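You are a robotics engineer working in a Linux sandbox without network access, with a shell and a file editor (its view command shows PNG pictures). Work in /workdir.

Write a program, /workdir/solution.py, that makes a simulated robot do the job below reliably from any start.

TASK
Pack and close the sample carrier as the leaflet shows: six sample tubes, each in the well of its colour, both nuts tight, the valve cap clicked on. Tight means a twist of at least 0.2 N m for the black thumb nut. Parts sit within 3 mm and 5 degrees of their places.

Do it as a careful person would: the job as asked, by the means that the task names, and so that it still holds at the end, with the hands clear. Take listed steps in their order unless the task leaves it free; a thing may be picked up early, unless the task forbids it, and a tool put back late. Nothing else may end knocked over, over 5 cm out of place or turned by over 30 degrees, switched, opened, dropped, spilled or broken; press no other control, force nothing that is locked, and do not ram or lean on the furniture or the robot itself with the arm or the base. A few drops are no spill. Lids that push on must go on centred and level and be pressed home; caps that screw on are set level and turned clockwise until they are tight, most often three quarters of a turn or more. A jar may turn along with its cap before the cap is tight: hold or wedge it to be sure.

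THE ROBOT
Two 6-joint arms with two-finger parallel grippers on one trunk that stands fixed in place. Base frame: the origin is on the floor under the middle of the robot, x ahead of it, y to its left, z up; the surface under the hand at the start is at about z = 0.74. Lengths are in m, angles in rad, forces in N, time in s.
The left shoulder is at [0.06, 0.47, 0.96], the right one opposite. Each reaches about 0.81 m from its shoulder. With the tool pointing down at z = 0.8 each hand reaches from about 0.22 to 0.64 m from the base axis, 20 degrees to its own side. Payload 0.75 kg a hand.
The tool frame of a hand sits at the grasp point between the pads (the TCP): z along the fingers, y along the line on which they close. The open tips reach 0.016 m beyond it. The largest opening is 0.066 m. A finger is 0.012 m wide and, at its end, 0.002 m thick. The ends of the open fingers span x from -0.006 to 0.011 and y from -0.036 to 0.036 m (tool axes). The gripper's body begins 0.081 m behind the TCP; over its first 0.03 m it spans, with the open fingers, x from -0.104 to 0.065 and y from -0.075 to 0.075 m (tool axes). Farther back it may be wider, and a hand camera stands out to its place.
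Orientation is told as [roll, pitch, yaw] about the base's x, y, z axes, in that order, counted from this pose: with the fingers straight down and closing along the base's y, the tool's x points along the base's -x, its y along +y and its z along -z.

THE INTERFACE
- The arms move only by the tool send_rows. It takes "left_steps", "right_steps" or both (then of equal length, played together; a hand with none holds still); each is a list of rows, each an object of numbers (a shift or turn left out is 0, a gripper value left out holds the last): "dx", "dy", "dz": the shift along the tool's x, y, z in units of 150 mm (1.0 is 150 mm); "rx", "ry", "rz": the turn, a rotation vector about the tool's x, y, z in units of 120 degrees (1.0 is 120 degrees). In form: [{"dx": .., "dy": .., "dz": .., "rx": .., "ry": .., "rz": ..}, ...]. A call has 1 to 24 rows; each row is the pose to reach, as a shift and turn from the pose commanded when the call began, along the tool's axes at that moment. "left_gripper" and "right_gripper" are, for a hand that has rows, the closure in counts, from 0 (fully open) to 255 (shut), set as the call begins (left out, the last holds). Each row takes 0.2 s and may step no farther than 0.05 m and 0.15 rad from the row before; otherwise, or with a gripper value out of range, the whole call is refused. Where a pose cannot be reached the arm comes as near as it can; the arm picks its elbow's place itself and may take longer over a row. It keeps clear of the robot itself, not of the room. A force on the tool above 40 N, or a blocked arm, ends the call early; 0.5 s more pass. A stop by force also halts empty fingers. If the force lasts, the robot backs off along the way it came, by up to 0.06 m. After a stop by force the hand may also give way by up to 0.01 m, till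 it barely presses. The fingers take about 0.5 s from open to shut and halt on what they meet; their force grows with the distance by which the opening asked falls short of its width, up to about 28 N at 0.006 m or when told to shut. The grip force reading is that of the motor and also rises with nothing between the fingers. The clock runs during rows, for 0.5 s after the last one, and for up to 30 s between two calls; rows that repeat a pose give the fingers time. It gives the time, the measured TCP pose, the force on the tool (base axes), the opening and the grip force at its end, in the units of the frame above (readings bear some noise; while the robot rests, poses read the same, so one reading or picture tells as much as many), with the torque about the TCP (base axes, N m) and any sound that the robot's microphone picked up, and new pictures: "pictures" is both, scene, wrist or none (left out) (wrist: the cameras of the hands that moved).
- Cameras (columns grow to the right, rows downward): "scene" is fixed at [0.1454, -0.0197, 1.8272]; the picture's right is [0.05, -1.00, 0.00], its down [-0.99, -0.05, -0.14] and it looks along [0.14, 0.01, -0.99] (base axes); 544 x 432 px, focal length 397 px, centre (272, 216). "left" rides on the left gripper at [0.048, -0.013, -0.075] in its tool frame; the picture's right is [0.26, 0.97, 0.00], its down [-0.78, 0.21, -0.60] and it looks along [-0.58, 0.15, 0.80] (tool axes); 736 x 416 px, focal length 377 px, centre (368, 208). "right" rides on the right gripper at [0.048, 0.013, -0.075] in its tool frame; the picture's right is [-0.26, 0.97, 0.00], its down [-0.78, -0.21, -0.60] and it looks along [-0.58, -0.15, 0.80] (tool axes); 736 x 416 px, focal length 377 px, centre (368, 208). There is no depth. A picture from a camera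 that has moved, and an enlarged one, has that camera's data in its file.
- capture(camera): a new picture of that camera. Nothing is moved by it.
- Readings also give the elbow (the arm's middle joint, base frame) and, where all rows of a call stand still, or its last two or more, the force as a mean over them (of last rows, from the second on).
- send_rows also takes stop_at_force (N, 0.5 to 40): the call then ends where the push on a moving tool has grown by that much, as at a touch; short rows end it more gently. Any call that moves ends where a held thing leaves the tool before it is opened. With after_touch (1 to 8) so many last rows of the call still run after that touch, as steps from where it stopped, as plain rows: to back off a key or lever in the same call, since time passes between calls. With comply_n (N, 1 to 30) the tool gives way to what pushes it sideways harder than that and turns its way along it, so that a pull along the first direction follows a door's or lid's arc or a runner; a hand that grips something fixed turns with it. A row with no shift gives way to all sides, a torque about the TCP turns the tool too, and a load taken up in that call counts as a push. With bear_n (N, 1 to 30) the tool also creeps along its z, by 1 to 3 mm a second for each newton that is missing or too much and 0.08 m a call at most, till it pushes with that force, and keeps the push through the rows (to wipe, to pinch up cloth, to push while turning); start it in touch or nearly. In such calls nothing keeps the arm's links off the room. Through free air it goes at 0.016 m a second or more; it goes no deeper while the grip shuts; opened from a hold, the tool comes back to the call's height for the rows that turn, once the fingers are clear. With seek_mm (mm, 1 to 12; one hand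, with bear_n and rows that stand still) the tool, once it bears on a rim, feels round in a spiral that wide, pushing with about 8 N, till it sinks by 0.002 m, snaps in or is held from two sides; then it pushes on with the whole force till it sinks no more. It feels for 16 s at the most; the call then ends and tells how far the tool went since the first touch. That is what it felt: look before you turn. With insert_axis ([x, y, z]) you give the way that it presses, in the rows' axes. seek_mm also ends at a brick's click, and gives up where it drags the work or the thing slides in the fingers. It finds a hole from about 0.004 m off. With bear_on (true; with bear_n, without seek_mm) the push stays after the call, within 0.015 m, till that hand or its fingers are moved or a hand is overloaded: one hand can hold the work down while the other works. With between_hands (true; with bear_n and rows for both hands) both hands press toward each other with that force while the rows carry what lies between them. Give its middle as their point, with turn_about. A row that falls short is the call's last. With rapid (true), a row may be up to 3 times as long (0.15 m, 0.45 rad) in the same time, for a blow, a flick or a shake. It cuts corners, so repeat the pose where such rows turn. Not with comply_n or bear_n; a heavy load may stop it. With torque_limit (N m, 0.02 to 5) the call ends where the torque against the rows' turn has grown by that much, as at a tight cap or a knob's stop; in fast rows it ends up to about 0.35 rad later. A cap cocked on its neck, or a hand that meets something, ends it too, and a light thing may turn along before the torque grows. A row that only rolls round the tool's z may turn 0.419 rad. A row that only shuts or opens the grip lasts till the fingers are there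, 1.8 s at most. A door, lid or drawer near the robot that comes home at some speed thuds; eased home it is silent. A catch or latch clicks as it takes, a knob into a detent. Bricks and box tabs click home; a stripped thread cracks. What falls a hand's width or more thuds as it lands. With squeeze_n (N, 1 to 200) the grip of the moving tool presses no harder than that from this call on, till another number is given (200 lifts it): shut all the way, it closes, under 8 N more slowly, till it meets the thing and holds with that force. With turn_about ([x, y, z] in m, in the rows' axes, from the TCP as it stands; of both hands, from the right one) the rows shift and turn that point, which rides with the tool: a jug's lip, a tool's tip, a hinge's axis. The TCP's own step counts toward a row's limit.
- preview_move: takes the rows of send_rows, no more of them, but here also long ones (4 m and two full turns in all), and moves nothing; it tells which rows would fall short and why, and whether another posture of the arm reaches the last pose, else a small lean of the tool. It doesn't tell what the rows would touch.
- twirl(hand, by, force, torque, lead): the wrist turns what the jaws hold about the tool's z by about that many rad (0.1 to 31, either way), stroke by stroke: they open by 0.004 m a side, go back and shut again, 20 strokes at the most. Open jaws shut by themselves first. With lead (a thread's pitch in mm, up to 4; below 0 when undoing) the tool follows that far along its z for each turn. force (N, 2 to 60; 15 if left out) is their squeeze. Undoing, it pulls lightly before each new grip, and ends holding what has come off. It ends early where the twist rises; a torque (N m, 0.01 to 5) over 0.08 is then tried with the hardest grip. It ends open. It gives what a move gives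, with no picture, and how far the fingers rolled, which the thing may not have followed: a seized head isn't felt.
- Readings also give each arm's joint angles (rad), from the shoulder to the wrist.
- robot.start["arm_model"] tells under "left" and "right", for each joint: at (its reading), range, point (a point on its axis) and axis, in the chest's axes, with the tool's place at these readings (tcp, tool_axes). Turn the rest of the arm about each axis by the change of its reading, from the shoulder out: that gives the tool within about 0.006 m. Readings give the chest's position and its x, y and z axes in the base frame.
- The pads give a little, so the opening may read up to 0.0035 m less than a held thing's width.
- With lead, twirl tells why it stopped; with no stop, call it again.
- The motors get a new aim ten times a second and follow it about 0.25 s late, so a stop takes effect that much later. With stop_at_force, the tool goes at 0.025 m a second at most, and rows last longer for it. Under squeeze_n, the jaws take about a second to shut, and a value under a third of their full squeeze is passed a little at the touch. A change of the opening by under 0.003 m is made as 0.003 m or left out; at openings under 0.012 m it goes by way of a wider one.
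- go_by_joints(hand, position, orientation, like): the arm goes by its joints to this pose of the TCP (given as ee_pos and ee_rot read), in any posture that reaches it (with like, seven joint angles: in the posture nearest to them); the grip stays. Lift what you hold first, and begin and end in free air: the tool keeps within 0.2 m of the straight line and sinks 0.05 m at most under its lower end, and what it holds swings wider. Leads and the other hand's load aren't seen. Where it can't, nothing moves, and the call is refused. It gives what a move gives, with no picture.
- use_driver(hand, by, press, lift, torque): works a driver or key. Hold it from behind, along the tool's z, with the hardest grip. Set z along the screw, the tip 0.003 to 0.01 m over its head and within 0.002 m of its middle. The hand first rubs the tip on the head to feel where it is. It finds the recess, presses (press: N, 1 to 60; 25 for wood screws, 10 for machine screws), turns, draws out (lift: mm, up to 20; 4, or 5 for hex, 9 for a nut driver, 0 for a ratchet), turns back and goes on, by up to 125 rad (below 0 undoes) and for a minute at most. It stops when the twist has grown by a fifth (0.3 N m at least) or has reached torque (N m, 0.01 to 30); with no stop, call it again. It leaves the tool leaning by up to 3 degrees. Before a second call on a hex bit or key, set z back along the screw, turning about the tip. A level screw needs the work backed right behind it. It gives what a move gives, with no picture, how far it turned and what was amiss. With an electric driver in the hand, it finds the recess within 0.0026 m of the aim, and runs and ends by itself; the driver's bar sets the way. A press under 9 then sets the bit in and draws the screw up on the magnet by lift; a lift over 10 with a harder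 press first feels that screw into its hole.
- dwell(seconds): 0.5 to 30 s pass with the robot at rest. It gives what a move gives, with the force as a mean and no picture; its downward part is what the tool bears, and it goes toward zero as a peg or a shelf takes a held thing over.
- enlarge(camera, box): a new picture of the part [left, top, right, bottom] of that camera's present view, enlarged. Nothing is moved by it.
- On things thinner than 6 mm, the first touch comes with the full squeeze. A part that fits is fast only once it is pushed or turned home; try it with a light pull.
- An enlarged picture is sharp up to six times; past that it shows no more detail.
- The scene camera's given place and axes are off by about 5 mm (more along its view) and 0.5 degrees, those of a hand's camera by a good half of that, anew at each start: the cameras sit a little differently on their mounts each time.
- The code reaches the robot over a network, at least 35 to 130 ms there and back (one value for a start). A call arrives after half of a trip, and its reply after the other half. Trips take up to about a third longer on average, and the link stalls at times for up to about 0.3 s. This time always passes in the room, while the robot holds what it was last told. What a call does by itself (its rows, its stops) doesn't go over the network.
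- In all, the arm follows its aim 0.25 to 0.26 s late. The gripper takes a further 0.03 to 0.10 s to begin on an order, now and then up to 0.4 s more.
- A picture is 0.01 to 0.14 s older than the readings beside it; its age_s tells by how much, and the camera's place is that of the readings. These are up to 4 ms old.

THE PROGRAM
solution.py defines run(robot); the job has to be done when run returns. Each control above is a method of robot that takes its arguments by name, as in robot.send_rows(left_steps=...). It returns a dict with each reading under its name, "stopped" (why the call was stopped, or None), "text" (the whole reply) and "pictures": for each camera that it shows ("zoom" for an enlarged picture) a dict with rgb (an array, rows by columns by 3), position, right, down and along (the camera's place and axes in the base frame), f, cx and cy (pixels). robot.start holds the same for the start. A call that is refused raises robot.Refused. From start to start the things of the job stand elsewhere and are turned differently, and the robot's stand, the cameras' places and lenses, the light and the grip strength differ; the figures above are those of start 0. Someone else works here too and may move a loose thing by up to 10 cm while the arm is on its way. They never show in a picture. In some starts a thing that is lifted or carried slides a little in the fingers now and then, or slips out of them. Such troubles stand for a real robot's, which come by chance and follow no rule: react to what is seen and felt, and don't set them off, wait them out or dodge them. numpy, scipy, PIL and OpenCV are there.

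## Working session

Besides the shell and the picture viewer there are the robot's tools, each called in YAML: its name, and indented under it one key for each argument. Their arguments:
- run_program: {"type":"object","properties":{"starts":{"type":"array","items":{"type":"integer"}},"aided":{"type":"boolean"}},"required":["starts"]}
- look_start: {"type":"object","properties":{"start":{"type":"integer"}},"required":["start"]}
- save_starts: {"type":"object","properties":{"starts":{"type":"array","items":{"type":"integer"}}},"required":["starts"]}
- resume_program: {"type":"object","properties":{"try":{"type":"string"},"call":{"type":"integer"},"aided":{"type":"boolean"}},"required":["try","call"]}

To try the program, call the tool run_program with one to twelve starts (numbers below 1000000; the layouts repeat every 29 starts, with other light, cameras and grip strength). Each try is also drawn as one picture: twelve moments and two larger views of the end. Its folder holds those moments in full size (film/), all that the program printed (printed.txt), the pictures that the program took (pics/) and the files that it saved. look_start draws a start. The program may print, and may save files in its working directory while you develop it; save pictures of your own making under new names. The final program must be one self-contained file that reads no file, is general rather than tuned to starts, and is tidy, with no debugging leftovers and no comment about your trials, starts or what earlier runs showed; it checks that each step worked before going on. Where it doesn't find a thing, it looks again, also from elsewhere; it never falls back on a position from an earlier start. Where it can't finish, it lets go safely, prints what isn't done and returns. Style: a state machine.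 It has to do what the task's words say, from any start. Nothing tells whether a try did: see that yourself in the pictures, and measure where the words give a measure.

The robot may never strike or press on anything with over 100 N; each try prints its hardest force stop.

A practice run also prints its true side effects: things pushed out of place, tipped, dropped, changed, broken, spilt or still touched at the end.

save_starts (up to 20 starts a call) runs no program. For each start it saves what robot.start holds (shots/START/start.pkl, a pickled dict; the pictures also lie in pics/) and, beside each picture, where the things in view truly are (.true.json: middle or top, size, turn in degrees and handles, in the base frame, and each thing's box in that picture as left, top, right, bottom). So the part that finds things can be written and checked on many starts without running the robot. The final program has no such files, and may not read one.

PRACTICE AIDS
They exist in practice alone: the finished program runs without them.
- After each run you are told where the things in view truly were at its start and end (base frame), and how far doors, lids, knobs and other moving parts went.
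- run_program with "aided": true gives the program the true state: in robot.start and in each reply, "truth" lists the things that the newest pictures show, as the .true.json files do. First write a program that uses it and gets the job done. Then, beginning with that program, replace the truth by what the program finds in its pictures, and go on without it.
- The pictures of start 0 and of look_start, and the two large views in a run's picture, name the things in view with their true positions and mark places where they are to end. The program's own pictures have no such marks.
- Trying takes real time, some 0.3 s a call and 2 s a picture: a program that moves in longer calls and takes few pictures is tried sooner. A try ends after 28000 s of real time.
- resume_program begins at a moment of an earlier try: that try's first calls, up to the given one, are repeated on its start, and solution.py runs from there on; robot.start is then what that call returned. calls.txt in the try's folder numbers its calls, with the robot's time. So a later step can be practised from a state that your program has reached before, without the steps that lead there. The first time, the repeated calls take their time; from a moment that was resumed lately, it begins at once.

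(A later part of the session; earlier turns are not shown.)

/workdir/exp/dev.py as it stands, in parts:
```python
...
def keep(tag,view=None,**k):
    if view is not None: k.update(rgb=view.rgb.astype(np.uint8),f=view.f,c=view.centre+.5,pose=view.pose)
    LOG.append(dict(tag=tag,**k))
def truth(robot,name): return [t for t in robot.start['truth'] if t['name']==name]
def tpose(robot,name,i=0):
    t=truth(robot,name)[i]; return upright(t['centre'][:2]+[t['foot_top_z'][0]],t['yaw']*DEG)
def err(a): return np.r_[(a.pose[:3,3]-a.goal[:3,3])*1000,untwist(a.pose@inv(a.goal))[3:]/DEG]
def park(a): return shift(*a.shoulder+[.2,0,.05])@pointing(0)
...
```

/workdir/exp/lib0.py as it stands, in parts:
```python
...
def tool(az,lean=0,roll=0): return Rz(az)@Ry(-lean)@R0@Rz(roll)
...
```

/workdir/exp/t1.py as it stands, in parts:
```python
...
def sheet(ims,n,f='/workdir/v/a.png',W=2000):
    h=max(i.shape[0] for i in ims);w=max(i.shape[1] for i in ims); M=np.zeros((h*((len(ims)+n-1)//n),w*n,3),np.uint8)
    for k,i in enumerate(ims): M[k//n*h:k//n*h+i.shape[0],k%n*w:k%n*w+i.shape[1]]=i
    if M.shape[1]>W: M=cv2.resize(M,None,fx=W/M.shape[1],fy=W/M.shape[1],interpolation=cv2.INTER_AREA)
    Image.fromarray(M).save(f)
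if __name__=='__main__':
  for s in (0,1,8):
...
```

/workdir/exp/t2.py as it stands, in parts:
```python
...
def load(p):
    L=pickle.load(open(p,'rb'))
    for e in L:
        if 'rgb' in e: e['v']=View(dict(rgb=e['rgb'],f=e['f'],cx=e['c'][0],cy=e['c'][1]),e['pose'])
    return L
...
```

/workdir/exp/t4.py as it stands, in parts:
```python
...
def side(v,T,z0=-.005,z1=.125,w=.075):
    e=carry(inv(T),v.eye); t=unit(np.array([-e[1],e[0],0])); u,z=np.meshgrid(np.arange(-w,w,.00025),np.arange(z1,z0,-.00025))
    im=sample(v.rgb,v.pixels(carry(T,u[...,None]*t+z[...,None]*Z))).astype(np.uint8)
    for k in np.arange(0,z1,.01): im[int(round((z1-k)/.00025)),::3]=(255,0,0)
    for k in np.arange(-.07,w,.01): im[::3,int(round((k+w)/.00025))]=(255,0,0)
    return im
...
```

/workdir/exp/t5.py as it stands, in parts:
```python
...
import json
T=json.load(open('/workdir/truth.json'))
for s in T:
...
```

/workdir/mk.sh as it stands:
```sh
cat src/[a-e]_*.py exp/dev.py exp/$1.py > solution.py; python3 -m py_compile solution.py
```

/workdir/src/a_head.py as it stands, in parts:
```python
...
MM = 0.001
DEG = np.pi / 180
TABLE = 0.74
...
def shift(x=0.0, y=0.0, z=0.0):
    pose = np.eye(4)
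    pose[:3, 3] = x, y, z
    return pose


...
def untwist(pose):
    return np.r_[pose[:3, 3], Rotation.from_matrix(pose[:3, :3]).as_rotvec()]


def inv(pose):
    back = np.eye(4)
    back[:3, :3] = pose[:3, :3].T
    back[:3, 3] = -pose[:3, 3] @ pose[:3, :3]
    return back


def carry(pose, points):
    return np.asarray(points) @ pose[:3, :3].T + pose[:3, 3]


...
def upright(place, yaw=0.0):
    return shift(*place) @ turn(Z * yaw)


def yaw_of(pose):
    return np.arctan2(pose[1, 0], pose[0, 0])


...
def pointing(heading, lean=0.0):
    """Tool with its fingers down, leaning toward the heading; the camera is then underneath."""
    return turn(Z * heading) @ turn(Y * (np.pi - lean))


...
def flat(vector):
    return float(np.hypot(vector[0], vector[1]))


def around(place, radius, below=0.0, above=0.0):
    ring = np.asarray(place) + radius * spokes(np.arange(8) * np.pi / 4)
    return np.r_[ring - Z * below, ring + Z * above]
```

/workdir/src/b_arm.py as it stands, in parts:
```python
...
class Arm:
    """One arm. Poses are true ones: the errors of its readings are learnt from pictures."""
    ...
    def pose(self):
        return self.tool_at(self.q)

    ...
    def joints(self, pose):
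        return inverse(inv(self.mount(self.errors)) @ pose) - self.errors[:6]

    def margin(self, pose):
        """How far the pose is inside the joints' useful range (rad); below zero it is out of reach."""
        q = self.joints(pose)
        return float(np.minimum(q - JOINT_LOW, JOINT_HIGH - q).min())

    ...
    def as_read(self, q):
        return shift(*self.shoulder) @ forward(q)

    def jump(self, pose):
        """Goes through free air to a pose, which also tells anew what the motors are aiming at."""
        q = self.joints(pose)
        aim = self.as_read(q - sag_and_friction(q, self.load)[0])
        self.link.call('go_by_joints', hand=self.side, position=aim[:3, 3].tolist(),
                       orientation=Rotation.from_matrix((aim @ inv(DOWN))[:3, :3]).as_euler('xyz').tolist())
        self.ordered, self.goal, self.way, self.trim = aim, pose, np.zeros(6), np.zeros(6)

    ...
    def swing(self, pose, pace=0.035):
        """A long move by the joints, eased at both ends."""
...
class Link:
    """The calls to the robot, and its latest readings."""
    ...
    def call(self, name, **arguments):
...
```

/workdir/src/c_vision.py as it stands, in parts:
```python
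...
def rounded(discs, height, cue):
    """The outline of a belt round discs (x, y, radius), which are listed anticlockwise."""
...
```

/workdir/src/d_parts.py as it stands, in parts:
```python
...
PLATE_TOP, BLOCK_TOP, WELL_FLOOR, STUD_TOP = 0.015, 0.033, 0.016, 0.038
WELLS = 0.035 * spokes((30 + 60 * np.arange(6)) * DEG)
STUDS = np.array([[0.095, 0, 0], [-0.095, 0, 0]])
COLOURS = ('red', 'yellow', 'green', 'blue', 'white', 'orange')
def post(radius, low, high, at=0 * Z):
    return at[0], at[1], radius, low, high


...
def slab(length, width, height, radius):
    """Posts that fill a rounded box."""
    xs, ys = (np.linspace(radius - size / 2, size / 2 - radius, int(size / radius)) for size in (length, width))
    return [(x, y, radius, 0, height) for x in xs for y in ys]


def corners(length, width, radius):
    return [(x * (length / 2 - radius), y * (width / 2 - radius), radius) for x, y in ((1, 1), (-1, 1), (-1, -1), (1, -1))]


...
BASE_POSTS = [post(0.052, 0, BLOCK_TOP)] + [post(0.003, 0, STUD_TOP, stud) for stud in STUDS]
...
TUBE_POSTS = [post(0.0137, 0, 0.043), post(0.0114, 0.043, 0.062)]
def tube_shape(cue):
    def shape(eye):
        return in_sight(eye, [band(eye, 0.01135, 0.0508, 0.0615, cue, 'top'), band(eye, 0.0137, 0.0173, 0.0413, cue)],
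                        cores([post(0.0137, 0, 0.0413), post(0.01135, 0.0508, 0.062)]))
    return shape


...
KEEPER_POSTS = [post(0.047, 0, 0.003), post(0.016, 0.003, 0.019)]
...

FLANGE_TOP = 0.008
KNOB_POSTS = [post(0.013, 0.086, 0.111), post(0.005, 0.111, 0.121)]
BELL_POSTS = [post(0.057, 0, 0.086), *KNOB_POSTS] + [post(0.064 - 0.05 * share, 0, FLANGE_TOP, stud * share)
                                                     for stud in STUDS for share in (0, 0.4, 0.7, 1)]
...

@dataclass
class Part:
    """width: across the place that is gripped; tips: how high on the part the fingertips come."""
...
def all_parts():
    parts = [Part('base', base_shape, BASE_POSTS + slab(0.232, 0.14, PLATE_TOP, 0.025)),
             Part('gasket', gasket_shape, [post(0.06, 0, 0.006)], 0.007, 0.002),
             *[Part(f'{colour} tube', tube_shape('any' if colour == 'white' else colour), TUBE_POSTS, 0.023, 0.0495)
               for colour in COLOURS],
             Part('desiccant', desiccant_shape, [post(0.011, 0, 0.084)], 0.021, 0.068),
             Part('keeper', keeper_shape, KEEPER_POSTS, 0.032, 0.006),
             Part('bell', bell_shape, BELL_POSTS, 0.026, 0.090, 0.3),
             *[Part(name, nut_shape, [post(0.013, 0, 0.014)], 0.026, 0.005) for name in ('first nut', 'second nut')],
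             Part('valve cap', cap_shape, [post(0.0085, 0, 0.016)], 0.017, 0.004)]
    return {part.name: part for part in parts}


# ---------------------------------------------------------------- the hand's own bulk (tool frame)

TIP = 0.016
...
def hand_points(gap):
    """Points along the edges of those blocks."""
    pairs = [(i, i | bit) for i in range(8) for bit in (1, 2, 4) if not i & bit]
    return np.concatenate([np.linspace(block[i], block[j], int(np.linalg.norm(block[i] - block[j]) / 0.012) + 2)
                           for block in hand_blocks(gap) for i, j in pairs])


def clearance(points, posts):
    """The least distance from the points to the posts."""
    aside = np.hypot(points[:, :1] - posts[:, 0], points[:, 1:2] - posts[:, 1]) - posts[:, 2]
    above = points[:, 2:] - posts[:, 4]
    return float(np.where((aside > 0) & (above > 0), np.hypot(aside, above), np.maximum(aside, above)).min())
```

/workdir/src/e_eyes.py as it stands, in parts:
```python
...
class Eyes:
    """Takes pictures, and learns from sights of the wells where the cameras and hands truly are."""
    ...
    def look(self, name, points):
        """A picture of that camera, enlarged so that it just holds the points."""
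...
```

run_program:
  starts: [6]
  aided: true

```text
start 6: the program crashed; ended at 10 s after 20 calls; force stops 0; side effects: none; picture: runs/012_start6/film.png
truly, at the start (base frame, m): carrier base middle [0.407, 0.098, 0.759], turned 159.0 degrees; gasket ring middle [0.237, 0.374, 0.753], turned -86.0 degrees; desiccant cartridge middle [0.197, 0.169, 0.782], turned -12.0 degrees; keeper disc middle [0.29, -0.075, 0.75], turned -90.0 degrees; carrier bell middle [0.444, 0.484, 0.801], turned -94.0 degrees; red sample tube middle [0.197, -0.174, 0.771], turned -40.0 degrees; yellow sample tube middle [0.277, -0.193, 0.771], turned -96.0 degrees; green sample tube middle [0.19, -0.032, 0.771], turned 121.0 degrees; blue sample tube middle [0.52, -0.109, 0.771], turned -92.0 degrees; white sample tube middle [0.578, -0.236, 0.771], turned 44.0 degrees; orange sample tube middle [0.528, -0.044, 0.771], turned 131.0 degrees; black thumb nut middle [0.41, 0.289, 0.747], turned 107.0 degrees; black thumb nut middle [0.497, 0.264, 0.747], turned -92.0 degrees; valve cap middle [0.207, 0.096, 0.748], turned 135.0 degrees; sample holder middle [0.435, -0.115, 0.749], turned -90.0 degrees; purple sample tube middle [0.409, -0.181, 0.775], turned -61.0 degrees
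truly, at the end (base frame, m): carrier base middle [0.407, 0.098, 0.759], turned 159.0 degrees; gasket ring middle [0.237, 0.374, 0.753], turned -86.0 degrees; desiccant cartridge middle [0.197, 0.169, 0.782], turned -12.0 degrees; keeper disc middle [0.29, -0.075, 0.75], turned -90.0 degrees; carrier bell middle [0.444, 0.484, 0.801], turned -94.0 degrees; red sample tube middle [0.197, -0.174, 0.771], turned -40.0 degrees; yellow sample tube middle [0.277, -0.193, 0.771], turned -96.0 degrees; green sample tube middle [0.19, -0.032, 0.771], turned 121.0 degrees; blue sample tube middle [0.52, -0.109, 0.771], turned -92.0 degrees; white sample tube middle [0.578, -0.236, 0.771], turned 44.0 degrees; orange sample tube middle [0.528, -0.044, 0.771], turned 131.0 degrees; black thumb nut middle [0.41, 0.289, 0.747], turned 107.0 degrees; black thumb nut middle [0.497, 0.264, 0.747], turned -92.0 degrees; valve cap middle [0.207, 0.096, 0.748], turned 135.0 degrees; gasket rest middle [0.237, 0.374, 0.745], turned -86.0 degrees; purple sample tube middle [0.409, -0.181, 0.775], turned -61.0 degrees
st pose from here; it does with the tool turned by [-0.192, 0.192, 0.0] rad about the base axes)
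0.22 0.1 0.77 -90 0 0.52 left hand would fall short: row 1 (row 1: the arm would meet the robot's body; short by 0.041 m and 0.14 rad; no clear posture reaches the last pose from here; it does with the tool turned by [0.0, 0.524, 0.0] rad about the base axes)
0.24 0.1 0.77 -90 0 0.54 every row is in reach
0.26 0.1 0.77 -90 0 0.56 every row is in reach
0.28 0.1 0.77 -90 0 0.57 every row is in reach
0.22 0.1 0.77 0 0 0.52 every row is in reach
0.24 0.1 0.77 0 0 0.54 every row is in reach
0.26 0.1 0.77 0 0 0.56 every row is in reach
0.2 0.1 0.77 180 20 0.55 every row is in reach
0.2 0.1 0.77 -150 30 0.59 left hand would fall short: row 1 (row 1: the arm would meet the robot's body; short by 0.039 m and 0.332 rad; no clear posture reaches the last pose from here; it does with the tool turned by [0.192, 0.105, -0.122] rad about the base axes)
0.2 0.1 0.77 -120 30 0.32 left hand would fall short: row 1 (row 1: the arm would meet the robot's body; short by 0.054 m and 0.349 rad; no clear posture reaches the last pose from here)
0.2 0.1 0.77 -90 30 -0.15 left hand would fall short: row 1 (row 1: the arm would meet the robot's body; short by 0.066 m and 0.279 rad; no clear posture reaches the last pose from here)
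0.15 0.1 0.8 -90 0 0.56 left hand would fall short: row 1 (row 1: the arm would meet the robot's body; short by 0.087 m and 0.297 rad; no clear posture reaches the last pose from here)
0.15 0.1 0.84 -90 0 0.67 left hand would fall short: row 1 (row 1: the arm would meet the robot's body; short by 0.029 m and 0.105 rad; no clear posture reaches the last pose from here)
0.15 0.1 0.88 -90 0 0.79 every row is in reach
Traceback (most recent call last):
  File "solution.py", line 843, in run
    try: job(robot)
         ~~~^^^^^^^
  File "solution.py", line 855, in job
    keep('s',eyes.look('scene',around([.25,.1,.74],.2)))
             ~~~~~~~~~^^^^^^^^^^^^^^^^^^^^^^^^^^^^^^^^^
  File "solution.py", line 735, in look
    pose, whole = self.camera(name), self.blank[name]
                  ~~~~~~~~~~~^^^^^^
  File "solution.py", line 730, in camera
    return self.blank[name].pose @ twist(self.scene_errors)
           ~~~~~~~~~~^^^^^^
KeyError: 'scene'
```

```bash
cd /workdir; cat > exp/e8.py <<'E'
def job(robot):
    link=Link(robot); L=Arm(link,'left'); R=Arm(link,'right'); eyes=Eyes(link,dict(left=L,right=R)); R.jump(park(R)); L.jump(park(L))
    keep('s',eyes.look('scene',around([.25,.1,.74],.3)))
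    def pv(a,pose):
        rows=[]
        for p in (shift(.05,0,.12)@pose,pose):
            st=untwist(inv(a.ordered)@p)/np.repeat([.15,120*DEG],3); rows.append(dict(zip(('dx','dy','dz','rx','ry','rz'),st.tolist())))
        return link.call('preview_move',**{a.side+'_steps':rows})['text']
    rng=np.random.default_rng(1)
    for h in range(-180,180,30):
        L.swing(shift(.3,.15,.95)@pointing(h*DEG)) if abs((h+50+180)%360-180)<155 else None
        for l in (-30,-15,0,15,30):
            for z in (.765,.81):
                f=lambda x:shift(x,.1,z)@pointing(h*DEG,l*DEG)
                if L.margin(f(.2))<0 or L.margin(f(.3))<0: continue
                lo,hi=.14,.36
                for _ in range(6):
                    m=(lo+hi)/2; t=pv(L,f(m))
                    if 'every row is in reach' in t: hi=m
                    else: lo=m
                keep('pv',h=h,l=l,z=z,x=hi)
    L.swing(park(L))
    R.swing(shift(.35,-.15,.9)@pointing(1.9,.9)); keep('r',eyes.look('right',around([.25,.1,.74],.5)))
    R.swing(park(R))
E
sh mk.sh e8
```

```text
(no output)
```

run_program:
  starts: [6]
  aided: true

```text
start 6: the program ran to its end; ended at 83 s after 645 calls; force stops 0; side effects: none; picture: runs/013_start6/film.png
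truly, at the start (base frame, m): carrier base middle [0.407, 0.098, 0.759], turned 159.0 degrees; gasket ring middle [0.237, 0.374, 0.753], turned -86.0 degrees; desiccant cartridge middle [0.197, 0.169, 0.782], turned -12.0 degrees; keeper disc middle [0.29, -0.075, 0.75], turned -90.0 degrees; carrier bell middle [0.444, 0.484, 0.801], turned -94.0 degrees; red sample tube middle [0.197, -0.174, 0.771], turned -40.0 degrees; yellow sample tube middle [0.277, -0.193, 0.771], turned -96.0 degrees; green sample tube middle [0.19, -0.032, 0.771], turned 121.0 degrees; blue sample tube middle [0.52, -0.109, 0.771], turned -92.0 degrees; white sample tube middle [0.578, -0.236, 0.771], turned 44.0 degrees; orange sample tube middle [0.528, -0.044, 0.771], turned 131.0 degrees; black thumb nut middle [0.41, 0.289, 0.747], turned 107.0 degrees; black thumb nut middle [0.497, 0.264, 0.747], turned -92.0 degrees; valve cap middle [0.207, 0.096, 0.748], turned 135.0 degrees; sample holder middle [0.435, -0.115, 0.749], turned -90.0 degrees; purple sample tube middle [0.409, -0.181, 0.775], turned -61.0 degrees
truly, at the end (base frame, m): carrier base middle [0.407, 0.098, 0.759], turned 159.0 degrees; gasket ring middle [0.237, 0.374, 0.753], turned -86.0 degrees; desiccant cartridge middle [0.197, 0.169, 0.782], turned -12.0 degrees; keeper disc middle [0.29, -0.075, 0.75], turned -90.0 degrees; carrier bell middle [0.444, 0.484, 0.801], turned -94.0 degrees; red sample tube middle [0.197, -0.174, 0.771], turned -40.0 degrees; yellow sample tube middle [0.277, -0.193, 0.771], turned -96.0 degrees; green sample tube middle [0.19, -0.032, 0.771], turned 121.0 degrees; blue sample tube middle [0.52, -0.109, 0.771], turned -92.0 degrees; white sample tube middle [0.578, -0.236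, 0.771], turned 44.0 degrees; orange sample tube middle [0.528, -0.044, 0.771], turned 131.0 degrees; black thumb nut middle [0.41, 0.289, 0.747], turned 107.0 degrees; black thumb nut middle [0.497, 0.264, 0.747], turned -92.0 degrees; valve cap middle [0.207, 0.096, 0.748], turned 135.0 degrees; gasket rest middle [0.237, 0.374, 0.745], turned -86.0 degrees; purple sample tube middle [0.409, -0.181, 0.775], turned -61.0 degrees
```

```bash
cd /workdir; cat > exp/a12.py <<'E'
from t1 import *
L=pickle.load(open('/workdir/runs/013_start6/log.pkl','rb'))
P=[e for e in L if e['tag']=='pv']
for z in (.765,.81):
  for h in range(-180,180,30):
    print(z,h,[(e['l'],round(e['x']*1000)) for e in P if e['h']==h and e['z']==z])
pts=hand_points(.066)
def lim(e,fx,top):
    p=carry(shift(0,.1,e['z'])@pointing(e['h']*DEG,e['l']*DEG),pts); p=p[p[:,2]<top]
    return max(fx-p[:,0].min(),.143) if len(p) else .143
best=sorted((np.sqrt(np.mean([(lim(e,fx,top)-e['x'])**2 for e in P])),fx,top) for fx in np.arange(.13,.2,.004) for top in np.arange(.8,.93,.005))[:5]
print(best); _,fx,top=best[0]; print(np.array([lim(e,fx,top)-e['x'] for e in P])*1000)
sheet([e['rgb'] for e in L if 'rgb' in e],2)
E
cd exp; python3 a12.py
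```

```text
0.765 -180 [(-30, 336), (-15, 305), (0, 205), (15, 192), (30, 185)]
0.765 -150 [(-30, 326), (-15, 298), (0, 229), (15, 219), (30, 209)]
0.765 -120 [(-30, 274), (-15, 260), (0, 243), (15, 236), (30, 229)]
0.765 -90 [(-30, 253), (-15, 253), (0, 240), (15, 250)]
0.765 -60 [(-30, 229), (-15, 236), (0, 243), (15, 260)]
0.765 -30 [(-30, 209), (-15, 219), (0, 233), (15, 257), (30, 271)]
0.765 0 [(-30, 188), (-15, 192), (0, 233), (15, 260), (30, 277)]
0.765 30 [(-30, 209), (-15, 219), (0, 233), (15, 243), (30, 267)]
0.765 60 [(-30, 229), (-15, 236), (0, 243), (15, 260), (30, 271)]
0.765 90 [(-15, 253), (0, 240), (15, 253)]
0.765 120 []
0.765 150 [(-30, 360), (-15, 360), (0, 360), (15, 360), (30, 360)]
0.81 -180 [(-30, 219), (-15, 205), (0, 195), (15, 188), (30, 188)]
0.81 -150 [(-30, 243), (-15, 229), (0, 219), (15, 212), (30, 205)]
0.81 -120 [(-30, 250), (-15, 240), (0, 233), (15, 226), (30, 222)]
0.81 -90 [(-30, 236), (-15, 233), (0, 229), (15, 233), (30, 236)]
0.81 -60 [(-30, 222), (-15, 226), (0, 233), (15, 236)]
0.81 -30 [(-30, 212), (-15, 212), (0, 219), (15, 226), (30, 247)]
0.81 0 [(-30, 195), (-15, 192), (0, 195), (15, 202), (30, 222)]
0.81 30 [(-30, 212), (-15, 212), (0, 219), (15, 226), (30, 247)]
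0.81 60 [(-30, 222), (-15, 226), (0, 229), (15, 236), (30, 250)]
0.81 90 [(-30, 236), (-15, 233), (0, 229), (15, 233)]
0.81 120 []
0.81 150 [(-30, 360), (-15, 360), (0, 360), (15, 360), (30, 360)]
[(np.float64(0.03830278298010683), np.float64(0.19000000000000006), np.float64(0.8300000000000001)), (np.float64(0.0385077144787195), np.float64(0.18600000000000005), np.float64(0.8300000000000001)), (np.float64(0.03851444266334046), np.float64(0.19400000000000006), np.float64(0.8300000000000001)), (np.float64(0.03912269117440676), np.float64(0.18200000000000005), np.float64(0.8300000000000001)), (np.float64(0.03913593493599353), np.float64(0.19800000000000006), np.float64(0.8300000000000001))]
[  28.22    5.12   17.25    7.87   11.69   10.     11.58   13.05   18.51   15.07   27.7     3.98   18.91    6.2    14.01    7.43   12.32   10.99   10.64   13.89   24.67    4.72   17.47    6.07
   12.34    5.39   12.28   10.35   11.78   11.5    14.56    8.75   14.56    8.19   10.31    7.63   18.      8.19    8.75   11.78   11.67   12.28   10.55   12.34    5.59   17.05    9.61   10.93
    7.49   12.32   11.33   10.57    7.77   19.09    9.81   20.71    0.54   15.94    9.06   11.58   10.    -15.81   10.4    15.09   11.5    15.66    1.69   10.93    7.49   12.32   11.33   10.57
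    7.77   32.84    9.81   24.15    0.54   11.78   11.67   12.28   10.55   12.34    9.03   17.05    9.61   21.88    4.72    8.75   14.56    8.19   10.31    7.63   14.56    8.19   -6.68 -112.89
  -42.96 -124.42 -116.62 -133.51 -128.62 -136.82 -140.61 -140.79]
```

View /workdir/v/a.png

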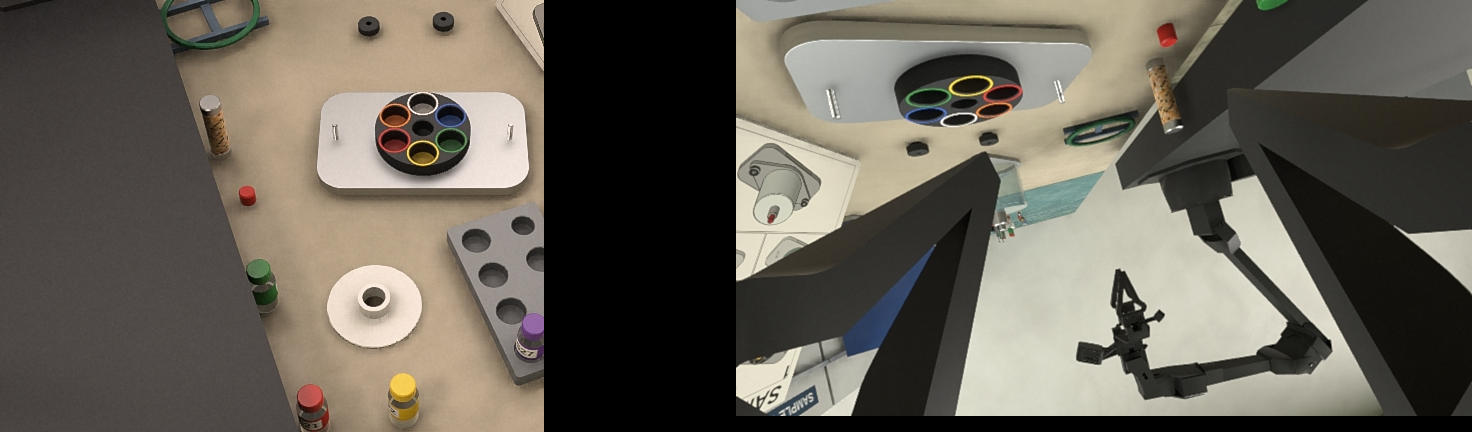

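```bash
cd /workdir; python3 - <<'E'
import re
s=open('src/d_parts.py').read()
a=s.index('@dataclass\nclass Part'); b=s.index("# ---------------------------------------------------------------- the hand's own bulk")
s=s[:a]+'''def holder_shape(eye):
    return rounded(corners(0.18, 0.1, 0.008), 0.018, 'any')


@dataclass(eq=False)
class Part:
    """A thing on the table.

    width: across the place that is gripped; tips: how high on it the fingertips come;
    seat and entry: the height of its foot on the base when it is home, and when it first meets its rim;
    play: how far off its axis may be as it enters.
    """
    name: str
    shape: object
    posts: list
    width: float = 0.0
    tips: float = 0.0
    seat: float = 0.0
    entry: float = 0.0
    play: float = 0.6 * MM
    mass: float = 0.02
    pose: np.ndarray = None
    station: np.ndarray = field(default_factory=lambda: np.zeros(3))
    packed: bool = False

    @property
    def height(self):
        return max(high for *_, high in self.posts)

    @property
    def radius(self):
        return max(np.hypot(x, y) + radius for x, y, radius, *_ in self.posts)

    @property
    def place(self):
        return self.pose[:3, 3]

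    def home(self, base):
        return base @ shift(*self.station + Z * self.seat)

    def bounds(self, pose, spare):
        return carry(pose, around(0 * Z, self.radius + spare, spare, self.height + spare))

    def posts_at(self, pose):
        posts = np.array(self.posts)
        feet = carry(pose, np.c_[posts[:, :2], posts[:, 3]])
        return np.c_[feet[:, :2], posts[:, 2], feet[:, 2], feet[:, 2] + posts[:, 4] - posts[:, 3]]


def all_parts():
    """The parts of the job in the leaflet's order, then the things that are only in the way."""
    parts = [Part('gasket', gasket_shape, [post(0.06, 0, 0.006)], 0.007, 0.002, PLATE_TOP, BLOCK_TOP),
             *[Part(f'{colour} tube', tube_shape('any' if colour == 'white' else colour), TUBE_POSTS, 0.023, 0.0495,
                    WELL_FLOOR, BLOCK_TOP) for colour in COLOURS],
             Part('desiccant', desiccant_shape, [post(0.011, 0, 0.084)], 0.021, 0.068, WELL_FLOOR, BLOCK_TOP),
             Part('keeper', keeper_shape, KEEPER_POSTS, 0.032, 0.006, WELL_FLOOR + 0.062, WELL_FLOOR + 0.084),
             Part('bell', bell_shape, BELL_POSTS, 0.026, 0.090, BELL_SEAT, STUD_TOP, 0.5 * MM, 0.25),
             *[Part(name, nut_shape, [post(0.013, 0, 0.014)], 0.026, 0.005, BELL_SEAT + FLANGE_TOP, STUD_TOP, 0.5 * MM)
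               for name in ('first nut', 'second nut')],
             Part('valve cap', cap_shape, [post(0.0085, 0, 0.016)], 0.017, 0.004, BELL_SEAT + 0.111, BELL_SEAT + 0.121),
             Part('base', base_shape, BASE_POSTS + slab(0.232, 0.14, PLATE_TOP, 0.025)),
             Part('holder', holder_shape, slab(0.186, 0.106, 0.018, 0.02)),
             Part('purple tube', tube_shape('any'), TUBE_POSTS),
             Part('gasket rest', None, [post(0.075, 0, 0.005)])]
    return {part.name: part for part in parts}


'''+s[b:]
s=s.replace("FLANGE_TOP = 0.008\n","FLANGE_TOP, BELL_SEAT = 0.008, 0.021\n")
open('src/d_parts.py','w').write(s)
E
cat > src/f_plan.py <<'E'


# ---------------------------------------------------------------- choosing grips

PAD = 0.012
OPEN_BY, RELEASE_BY = 0.014, 0.006
PLATFORM = np.array([[0.176 - 50, 0, 50, 0, 0.83]])
LEAFLET_SLOPE = 0.4
HEADINGS = np.arange(36) * 10 * DEG
LEANS = np.array([-20, -10, 0, 10, 20, 30, 40, 50]) * DEG
GASKET_WALL = 0.0563


def tool_on(part, place, heading, lean, aside=0.0):
    """The tool's pose when it holds the part upright at that place."""
    height = part.tips + (TIP - PAD) * np.cos(lean) + 0.0065 * abs(np.sin(lean))
    return upright(place, heading) @ shift(y=aside, z=height) @ pointing(0, lean) @ shift(z=-PAD)


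class Site:
    """The surroundings of a place where a hand is to work on a part."""

    def __init__(self, parts, part, pose, gap):
        self.points = hand_points(gap)
        self.place = pose[:3, 3]
        posts = standing_posts(parts, part)
        self.posts = posts[np.hypot(*(posts[:, :2] - self.place[:2]).T) < 0.26]
        self.own = np.array([row for row in part.posts_at(pose) if row[4] < self.place[2] + part.tips] or PLATFORM)
        self.leaflet = max(parts['base'].place[0] + 0.13, self.place[0] + part.radius + 0.015)

    def room(self, arm, tool):
        """The least distance from the hand to anything else; below zero they meet."""
        points = carry(tool, self.points)
        low = points[points[:, 2] < TABLE + 0.17]
        room = (self.leaflet + LEAFLET_SLOPE * (points[:, 2] - TABLE) - points[:, 0]).min() + 0.005
        if len(low):
            room = min(room, clearance(low, self.posts), 0.005 + clearance(low, self.own), low[:, 2].min() - TABLE + 0.005)
        if tool[0, 3] < 0.36:
            room = min(room, 0.002 + clearance(carry(arm.as_read(arm.joints(tool)), self.points), PLATFORM))
        return room

    def cost(self, arm, tool, rise):
        margin = min(arm.margin(tool), arm.margin(shift(z=rise) @ tool))
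        room = self.room(arm, tool) if margin > 0 else 0
        if room < 0.5 * MM:
            return np.inf
        q = arm.joints(tool)
        return 8 * max(0.25 - margin, 0) + 3 * MM / min(room, 0.012) + 0.15 * q[5] ** 2 + 0.3 * q[3] ** 2


def standing_posts(parts, *without):
    return np.concatenate([part.posts_at(part.pose) for part in parts.values()
                           if part.pose is not None and part not in without])


@dataclass
class Plan:
    """Tool poses to take a part and to put it down."""
    arm: Arm
    take: np.ndarray
    put: np.ndarray
    cost: float


def rise_for(place):
    """How far a part goes straight up from there, or comes straight down."""
    return max(TABLE + 0.11 - place[2], 0.03)


def plan_move(parts, arm, part, goal, leans=LEANS, headings=HEADINGS):
    """The best way for that arm to bring the part to the goal pose, or None."""
    start, end = Site(parts, part, part.pose, part.width + OPEN_BY), Site(parts, part, goal, part.width + RELEASE_BY)
    best = None
    for lean in leans:
        for aside in (GASKET_WALL, -GASKET_WALL) if part.name == 'gasket' else (0,):
            puts = [tool_on(part, end.place, heading, lean, aside) for heading in headings]
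            put_costs = np.array([end.cost(arm, tool, rise_for(end.place)) for tool in puts])
            if part.name == 'bell':
                turned = yaw_of(part.pose) - yaw_of(goal)
                pairs = [(heading + turned + half, i) for i, heading in enumerate(headings) for half in (0, np.pi)]
            else:
                pairs = [(heading, put_costs.argmin()) for heading in HEADINGS]
            for heading, i in pairs:
                if put_costs[i] < np.inf:
                    take = tool_on(part, start.place, heading, lean, aside)
                    cost = start.cost(arm, take, rise_for(start.place)) + put_costs[i] + 2 * (lean - 10 * DEG) ** 2
                    if cost < (best.cost if best else np.inf):
                        best = Plan(arm, take, puts[i], cost)
    return best


def free_spots(parts, part):
    """Places on the table between the arms, the roomiest first."""
    grid = np.array([(x, y, TABLE) for x in np.arange(0.25, 0.46, 0.01) for y in np.arange(-0.14, 0.17, 0.01)])
    posts = standing_posts(parts, part)
    room = (np.hypot(grid[:, :1] - posts[:, 0], grid[:, 1:2] - posts[:, 1]) - posts[:, 2]).min(1) - part.radius
    far = np.hypot(grid[:, 0] - 0.06, abs(grid[:, 1]) + 0.47)
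    worth = np.minimum(room, 0.04) - 0.15 * np.maximum(far - 0.56, 0) - 0.3 * np.maximum(0.29 - grid[:, 0], 0)
    spots = []
    for i in np.argsort(-worth):
        if room[i] > 0.008 and len(spots) < 6 and all(flat(grid[i] - spot) > 0.035 for spot in spots):
            spots.append(grid[i])
    return spots
E
sed -i 's/src\/\[a-e\]_/src\/[a-h]_/' mk.sh
cat > exp/p1.py <<'E'
from t1 import *
exec(open('/workdir/src/f_plan.py').read())
import json
TR=json.load(open('/workdir/truth.json'))
class FA(Arm):
    def __init__(s,side): s.side=side; s.sign=1 if side=='left' else -1; s.shoulder=np.array([.06,.47*s.sign,.96]); s.errors=np.zeros(18)
L,R=FA('left'),FA('right')
NAMES={'carrier base':'base','gasket ring':'gasket','desiccant cartridge':'desiccant','keeper disc':'keeper','carrier bell':'bell','sample holder':'holder'}
def world(s):
    P=all_parts(); nuts=['first nut','second nut']
    for t in TR[str(s)]:
        n=NAMES.get(t['name'],t['name'].replace('sample ',''))
        if n=='black thumb nut': n=nuts.pop(0)
        if n in P: P[n].pose=upright(t['centre'][:2]+[t['foot_top_z'][0]],t['yaw']*DEG)
    for c,k in zip(('yellow','green','blue','white','orange','red'),(1,2,3,4,5,0)): P[c+' tube'].station=WELLS[k]
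    return P
def desc(p):
    h=lambda T:round(np.arctan2(-T[1,0],-T[0,0])/DEG)
    return '%s l%d h%d/%d c%.1f'%(p.arm.side[0],round(np.arcsin(p.take[2,0]*-1)/DEG),h(p.take),h(p.put),p.cost) if p else 'NONE'
if __name__=='__main__':
  for s in map(int,sys.argv[1:]):
    P=world(s); out=[]; t0=time.time()
    for part in list(P.values())[:13]:
        if 'nut' in part.name: continue
        goal=part.home(P['base'].pose); p=plan_move(P,L,part,goal); txt=''
        if not p or p.cost>5:
            opts=[]
            for spot in free_spots(P,part):
                r=plan_move(P,R,part,shift(*spot)); 
                if not r: continue
                old=part.pose; part.pose=shift(*spot); q=plan_move(P,L,part,goal); part.pose=old
                if q: txt=desc(r)+' @%.2f,%.2f '%tuple(spot[:2]); p=q; break
        if not p or p.cost>3 or (txt and r.cost>3): out.append(part.name+': '+txt+desc(p))
        part.pose=goal
    print(s,'%.0fs'%(time.time()-t0),' | '.join(out),flush=True)
E
cd exp; (python3 p1.py $(seq 0 14) > /tmp/o1 & python3 p1.py $(seq 15 28) > /tmp/o2; wait); cat /tmp/o1 /tmp/o2
```

```text
0 6s gasket: NONE | green tube: l l40 h-40/-90 c3.8 | desiccant: l l50 h-50/-120 c3.8 | keeper: l l40 h-70/0 c3.6
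1 7s gasket: NONE | red tube: l l50 h-70/20 c4.3 | blue tube: l l50 h-50/30 c4.2
2 7s gasket: NONE
3 6s gasket: NONE | red tube: l l40 h-30/30 c3.3 | blue tube: l l50 h-60/60 c4.5 | orange tube: l l40 h-60/30 c3.8
4 7s gasket: NONE
5 5s gasket: NONE | desiccant: r l50 h30/-20 c3.7 @0.31,-0.02 l l20 h-60/-40 c0.6
6 6s gasket: NONE | blue tube: l l50 h-40/-120 c4.6 | orange tube: l l40 h-50/70 c3.0
7 5s gasket: NONE
8 9s gasket: NONE | keeper: l l30 h-70/-60 c3.1
9 3s gasket: NONE | red tube: l l50 h-60/-70 c3.9 | desiccant: r l50 h40/140 c3.5 @0.29,0.03 l l20 h-60/-30 c0.6
10 6s gasket: NONE | white tube: l l50 h-40/80 c4.3
11 6s gasket: NONE | green tube: l l50 h-50/-100 c3.8 | blue tube: l l50 h-50/20 c3.8
12 4s gasket: NONE | yellow tube: l l50 h-50/40 c3.8 | green tube: l l50 h-40/30 c4.4 | white tube: l l50 h-70/-100 c3.8
15 5s gasket: NONE | white tube: l l50 h-50/30 c4.1 | desiccant: l l50 h-30/30 c4.6
16 8s gasket: NONE | blue tube: l l40 h-50/30 c3.5
17 7s gasket: NONE | red tube: r l50 h20/150 c4.7 @0.28,-0.01 l l20 h-70/-40 c0.6
18 7s gasket: NONE | white tube: l l40 h-70/30 c3.1
19 9s gasket: NONE | blue tube: r l50 h20/150 c5.0 @0.29,0.03 l l10 h-60/-30 c0.5 | valve cap: r l40 h40/130 c3.9 @0.33,-0.02 l l10 h-60/-40 c1.1Traceback (most recent call last):
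  File "/workdir/exp/p1.py", line 25, in <module>
    goal=part.home(P['base'].pose); p=plan_move(P,L,part,goal); txt=''
                                      ~~~~~~~~~^^^^^^^^^^^^^^^
  File "<string>", line 86, in plan_move
  File "<string>", line 44, in cost
  File "<string>", line 37, in room
  File "<string>", line 732, in clearance
    return umr_minimum(a, axis, None, out, keepdims, initial, where)
ValueError: zero-size array to reduction operation minimum which has no identity
Traceback (most recent call last):
  File "/workdir/exp/p1.py", line 25, in <module>
    goal=part.home(P['base'].pose); p=plan_move(P,L,part,goal); txt=''
                                      ~~~~~~~~~^^^^^^^^^^^^^^^
  File "<string>", line 72, in plan_move
  File "<string>", line 25, in __init__
TypeError: 'NoneType' object is not subscriptable
```

```bash
cd /workdir; python3 - <<'E'
s=open('src/f_plan.py').read()
s=s.replace("""        posts = standing_posts(parts, part)
        self.posts = posts[np.hypot(*(posts[:, :2] - self.place[:2]).T) < 0.26]
""","""        posts = standing_posts(parts, part)
        apart = np.hypot(*(posts[:, :2] - self.place[:2]).T)
        self.posts = posts[apart < max(0.26, apart.min() + MM)]
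""")
open('src/f_plan.py','w').write(s)
s=open('src/d_parts.py').read()
s=s.replace("""    def bounds(self""","""    def release(self, base):
        \"\"\"Where it is let go: the gasket has to fall the last bit, as no finger fits between it and the block.\"\"\"
        return base @ shift(z=BLOCK_TOP - self.tips) if self.name == 'gasket' else self.home(base)

    def bounds(self""")
open('src/d_parts.py','w').write(s)
s=open('exp/p1.py').read()
s=s.replace("if 'nut' in part.name: continue","if 'nut' in part.name or part.pose is None: continue").replace("goal=part.home(P['base'].pose); p=","goal=part.release(P['base'].pose); p=").replace("part.pose=goal","part.pose=part.home(P['base'].pose)").replace("p.cost>5","p.cost>2.5")
open('exp/p1.py','w').write(s)
E
cat > exp/p2.py <<'E'
from p1 import *
# stroke ranges for nuts
for s in map(int,sys.argv[1:]):
    P=world(s); B=P['base'].pose
    for part in list(P.values())[:13]:
        if 'nut' not in part.name and 'cap' not in part.name: part.pose=part.home(B)
    nut=P['first nut']; out=[]
    for st in sorted(STUDS,key=lambda st:flat(carry(B,st)-L.shoulder)):
        nut.station=st; goal=nut.home(B); site=Site(P,nut,goal,nut.width+.007); inward=np.arctan2(*(B[:3,3]-goal[:3,3])[1::-1])
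        txt='L%.2f R%.2f'%(flat(goal[:3,3]-L.shoulder),flat(goal[:3,3]-R.shoulder))
        for a in (L,R):
            best=None
            for lean in np.arange(-20,55,5):
                hs=np.arange(-90,270,5)
                ok=[ (a.margin(t:=tool_on(nut,goal[:3,3],inward+h*DEG,lean*DEG))>0 and site.room(a,t)>.001) for h in hs]
                run=0
                for i,o in enumerate(ok):
                    run=run+1 if o else 0
                    sc=min(run*5-5,60)-abs(lean)*.5
                    if run>1 and (best is None or sc>best[0]): best=(sc,lean,hs[i]-run*5+5,hs[i])
            txt+=' %s:%s'%(a.side[0],'l%d[%d,%d]'%best[1:] if best else '-')
        out.append(txt)
    print(s,' || '.join(out),flush=True)
E
cd exp; (python3 p1.py $(seq 0 14) > /tmp/o1 & python3 p1.py $(seq 15 28) > /tmp/o2; wait); cat /tmp/o1 /tmp/o2;  (python3 p2.py $(seq 0 14) > /tmp/o1 & python3 p2.py $(seq 15 28) > /tmp/o2; wait); cat /tmp/o1 /tmp/o2
```

```text
0 8s gasket: NONE | green tube: r l40 h60/150 c4.0 @0.29,-0.09 l l20 h-70/-40 c0.6
1 9s gasket: NONE | green tube: r l40 h40/150 c3.0 @0.29,-0.05 l l10 h-70/-40 c0.5
2 7s gasket: NONE
3 9s gasket: NONE | red tube: l l40 h-30/30 c3.3
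4 8s gasket: NONE
5 5s gasket: NONE | desiccant: r l50 h30/-20 c3.7 @0.31,-0.02 l l20 h-60/-40 c0.6
6 10s gasket: NONE
7 5s gasket: NONE
8 10s gasket: NONE
9 4s gasket: NONE | desiccant: r l50 h40/140 c3.5 @0.29,0.03 l l20 h-60/-30 c0.6
10 6s gasket: NONE
11 8s gasket: NONE
12 6s gasket: NONE | green tube: r l50 h40/-10 c4.3 @0.34,0.01 l l10 h-60/-50 c0.5
13 6s gasket: NONE
14 10s gasket: NONE | orange tube: r l50 h40/150 c4.4 @0.29,-0.03 l l10 h-70/-20 c0.7 | desiccant: l l40 h-40/-100 c3.4
15 6s gasket: NONE | desiccant: l l50 h-30/30 c4.6
16 8s gasket: NONE
17 7s gasket: NONE | red tube: r l50 h20/150 c4.7 @0.28,-0.01 l l20 h-70/-40 c0.6
18 7s gasket: NONE
19 9s gasket: NONE | blue tube: r l50 h20/150 c5.0 @0.29,0.03 l l10 h-60/-30 c0.5 | valve cap: r l40 h40/130 c3.9 @0.33,-0.02 l l10 h-60/-40 c1.1
20 6s gasket: NONE | red tube: r l50 h30/-10 c4.3 @0.34,0.01 l l20 h-60/-40 c0.6
21 7s gasket: NONE
22 9s gasket: NONE | orange tube: l l40 h-40/30 c3.7 | valve cap: l l40 h-70/0 c5.2
23 6s gasket: NONE | orange tube: l l40 h-40/40 c3.3
24 8s gasket: NONE
25 9s gasket: NONE
26 6s gasket: NONE
27 5s gasket: NONE
28 6s gasket: NONE | red tube: r l50 h40/140 c4.2 @0.29,0.01 l l10 h-60/-30 c0.5
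0 L0.48 R0.77 l:l-5[150,210] r:- || L0.61 R0.61 l:l40[-85,-70] r:l15[-50,10]
1 L0.48 R0.76 l:l-5[150,210] r:- || L0.61 R0.61 l:l40[-85,-70] r:l10[-40,20]
2 L0.43 R0.86 l:l-5[150,210] r:- || L0.52 R0.68 l:l-5[150,210] r:l35[-60,0]
3 L0.48 R0.87 l:l-5[150,210] r:- || L0.54 R0.69 l:l-5[150,210] r:l35[-50,10]
4 L0.55 R0.75 l:l-5[150,210] r:- || L0.69 R0.60 l:- r:l10[-40,20]
5 L0.60 R0.94 l:l-20[180,240] r:- || L0.65 R0.77 l:l40[-85,-60] r:-
6 L0.43 R0.66 l:l5[-30,30] r:l40[35,85] || L0.60 R0.69 l:l5[165,195] r:l45[-85,-70]
7 L0.45 R0.83 l:l-5[150,210] r:- || L0.56 R0.67 l:l-5[150,210] r:l25[-65,-5]
8 L0.49 R0.74 l:l-5[150,210] r:- || L0.63 R0.59 l:l40[-85,-80] r:l-5[150,210]
9 L0.57 R0.89 l:l-5[150,210] r:- || L0.67 R0.75 l:l50[-90,-80] r:-
10 L0.42 R0.92 l:l-5[150,210] r:- || L0.50 R0.75 l:l-5[150,210] r:-
11 L0.54 R0.76 l:l-5[150,210] r:- || L0.67 R0.62 l:- r:l15[-50,10]
12 L0.49 R0.85 l:l-5[150,210] r:- || L0.61 R0.71 l:l40[-85,-70] r:l45[-75,-20]
13 L0.46 R0.81 l:l-5[150,210] r:- || L0.58 R0.65 l:l0[-25,25] r:l20[-60,0]
14 L0.42 R0.92 l:l-5[150,210] r:- || L0.55 R0.78 l:l-5[150,210] r:-
15 L0.54 R0.86 l:l-5[150,210] r:- || L0.65 R0.71 l:l40[-85,-75] r:l45[-70,-20]
16 L0.46 R0.81 l:l-5[150,210] r:- || L0.58 R0.65 l:l0[-25,25] r:l20[-60,0]
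17 L0.52 R0.79 l:l-5[150,210] r:- || L0.65 R0.64 l:l40[-85,-80] r:l20[-60,0]
18 L0.43 R0.78 l:l-5[150,210] r:- || L0.56 R0.61 l:l-5[150,210] r:l15[-50,10]
19 L0.51 R0.79 l:l-5[150,210] r:- || L0.62 R0.62 l:l40[-85,-70] r:l15[-50,10]
20 L0.55 R0.72 l:l5[-30,30] r:l45[35,80] || L0.70 R0.84 l:- r:-
21 L0.43 R0.93 l:l-5[150,210] r:- || L0.51 R0.76 l:l-5[150,210] r:-
22 L0.46 R0.91 l:l-5[150,210] r:- || L0.55 R0.75 l:l-5[150,210] r:-
23 L0.45 R0.89 l:l-5[150,210] r:- || L0.54 R0.72 l:l-5[150,210] r:l50[-55,-10]
24 L0.48 R0.76 l:l-5[150,210] r:- || L0.61 R0.61 l:l40[-85,-70] r:l10[-40,20]
25 L0.49 R0.73 l:l-5[150,210] r:- || L0.63 R0.58 l:l40[-85,-80] r:l5[-30,30]
26 L0.52 R0.84 l:l-5[150,210] r:- || L0.67 R0.74 l:- r:l50[-70,-55]
27 L0.43 R0.85 l:l-5[150,210] r:- || L0.54 R0.69 l:l-5[150,210] r:l35[-65,-5]
28 L0.46 R0.85 l:l-5[150,210] r:- || L0.57 R0.68 l:l-5[150,210] r:l35[-70,-10]
```

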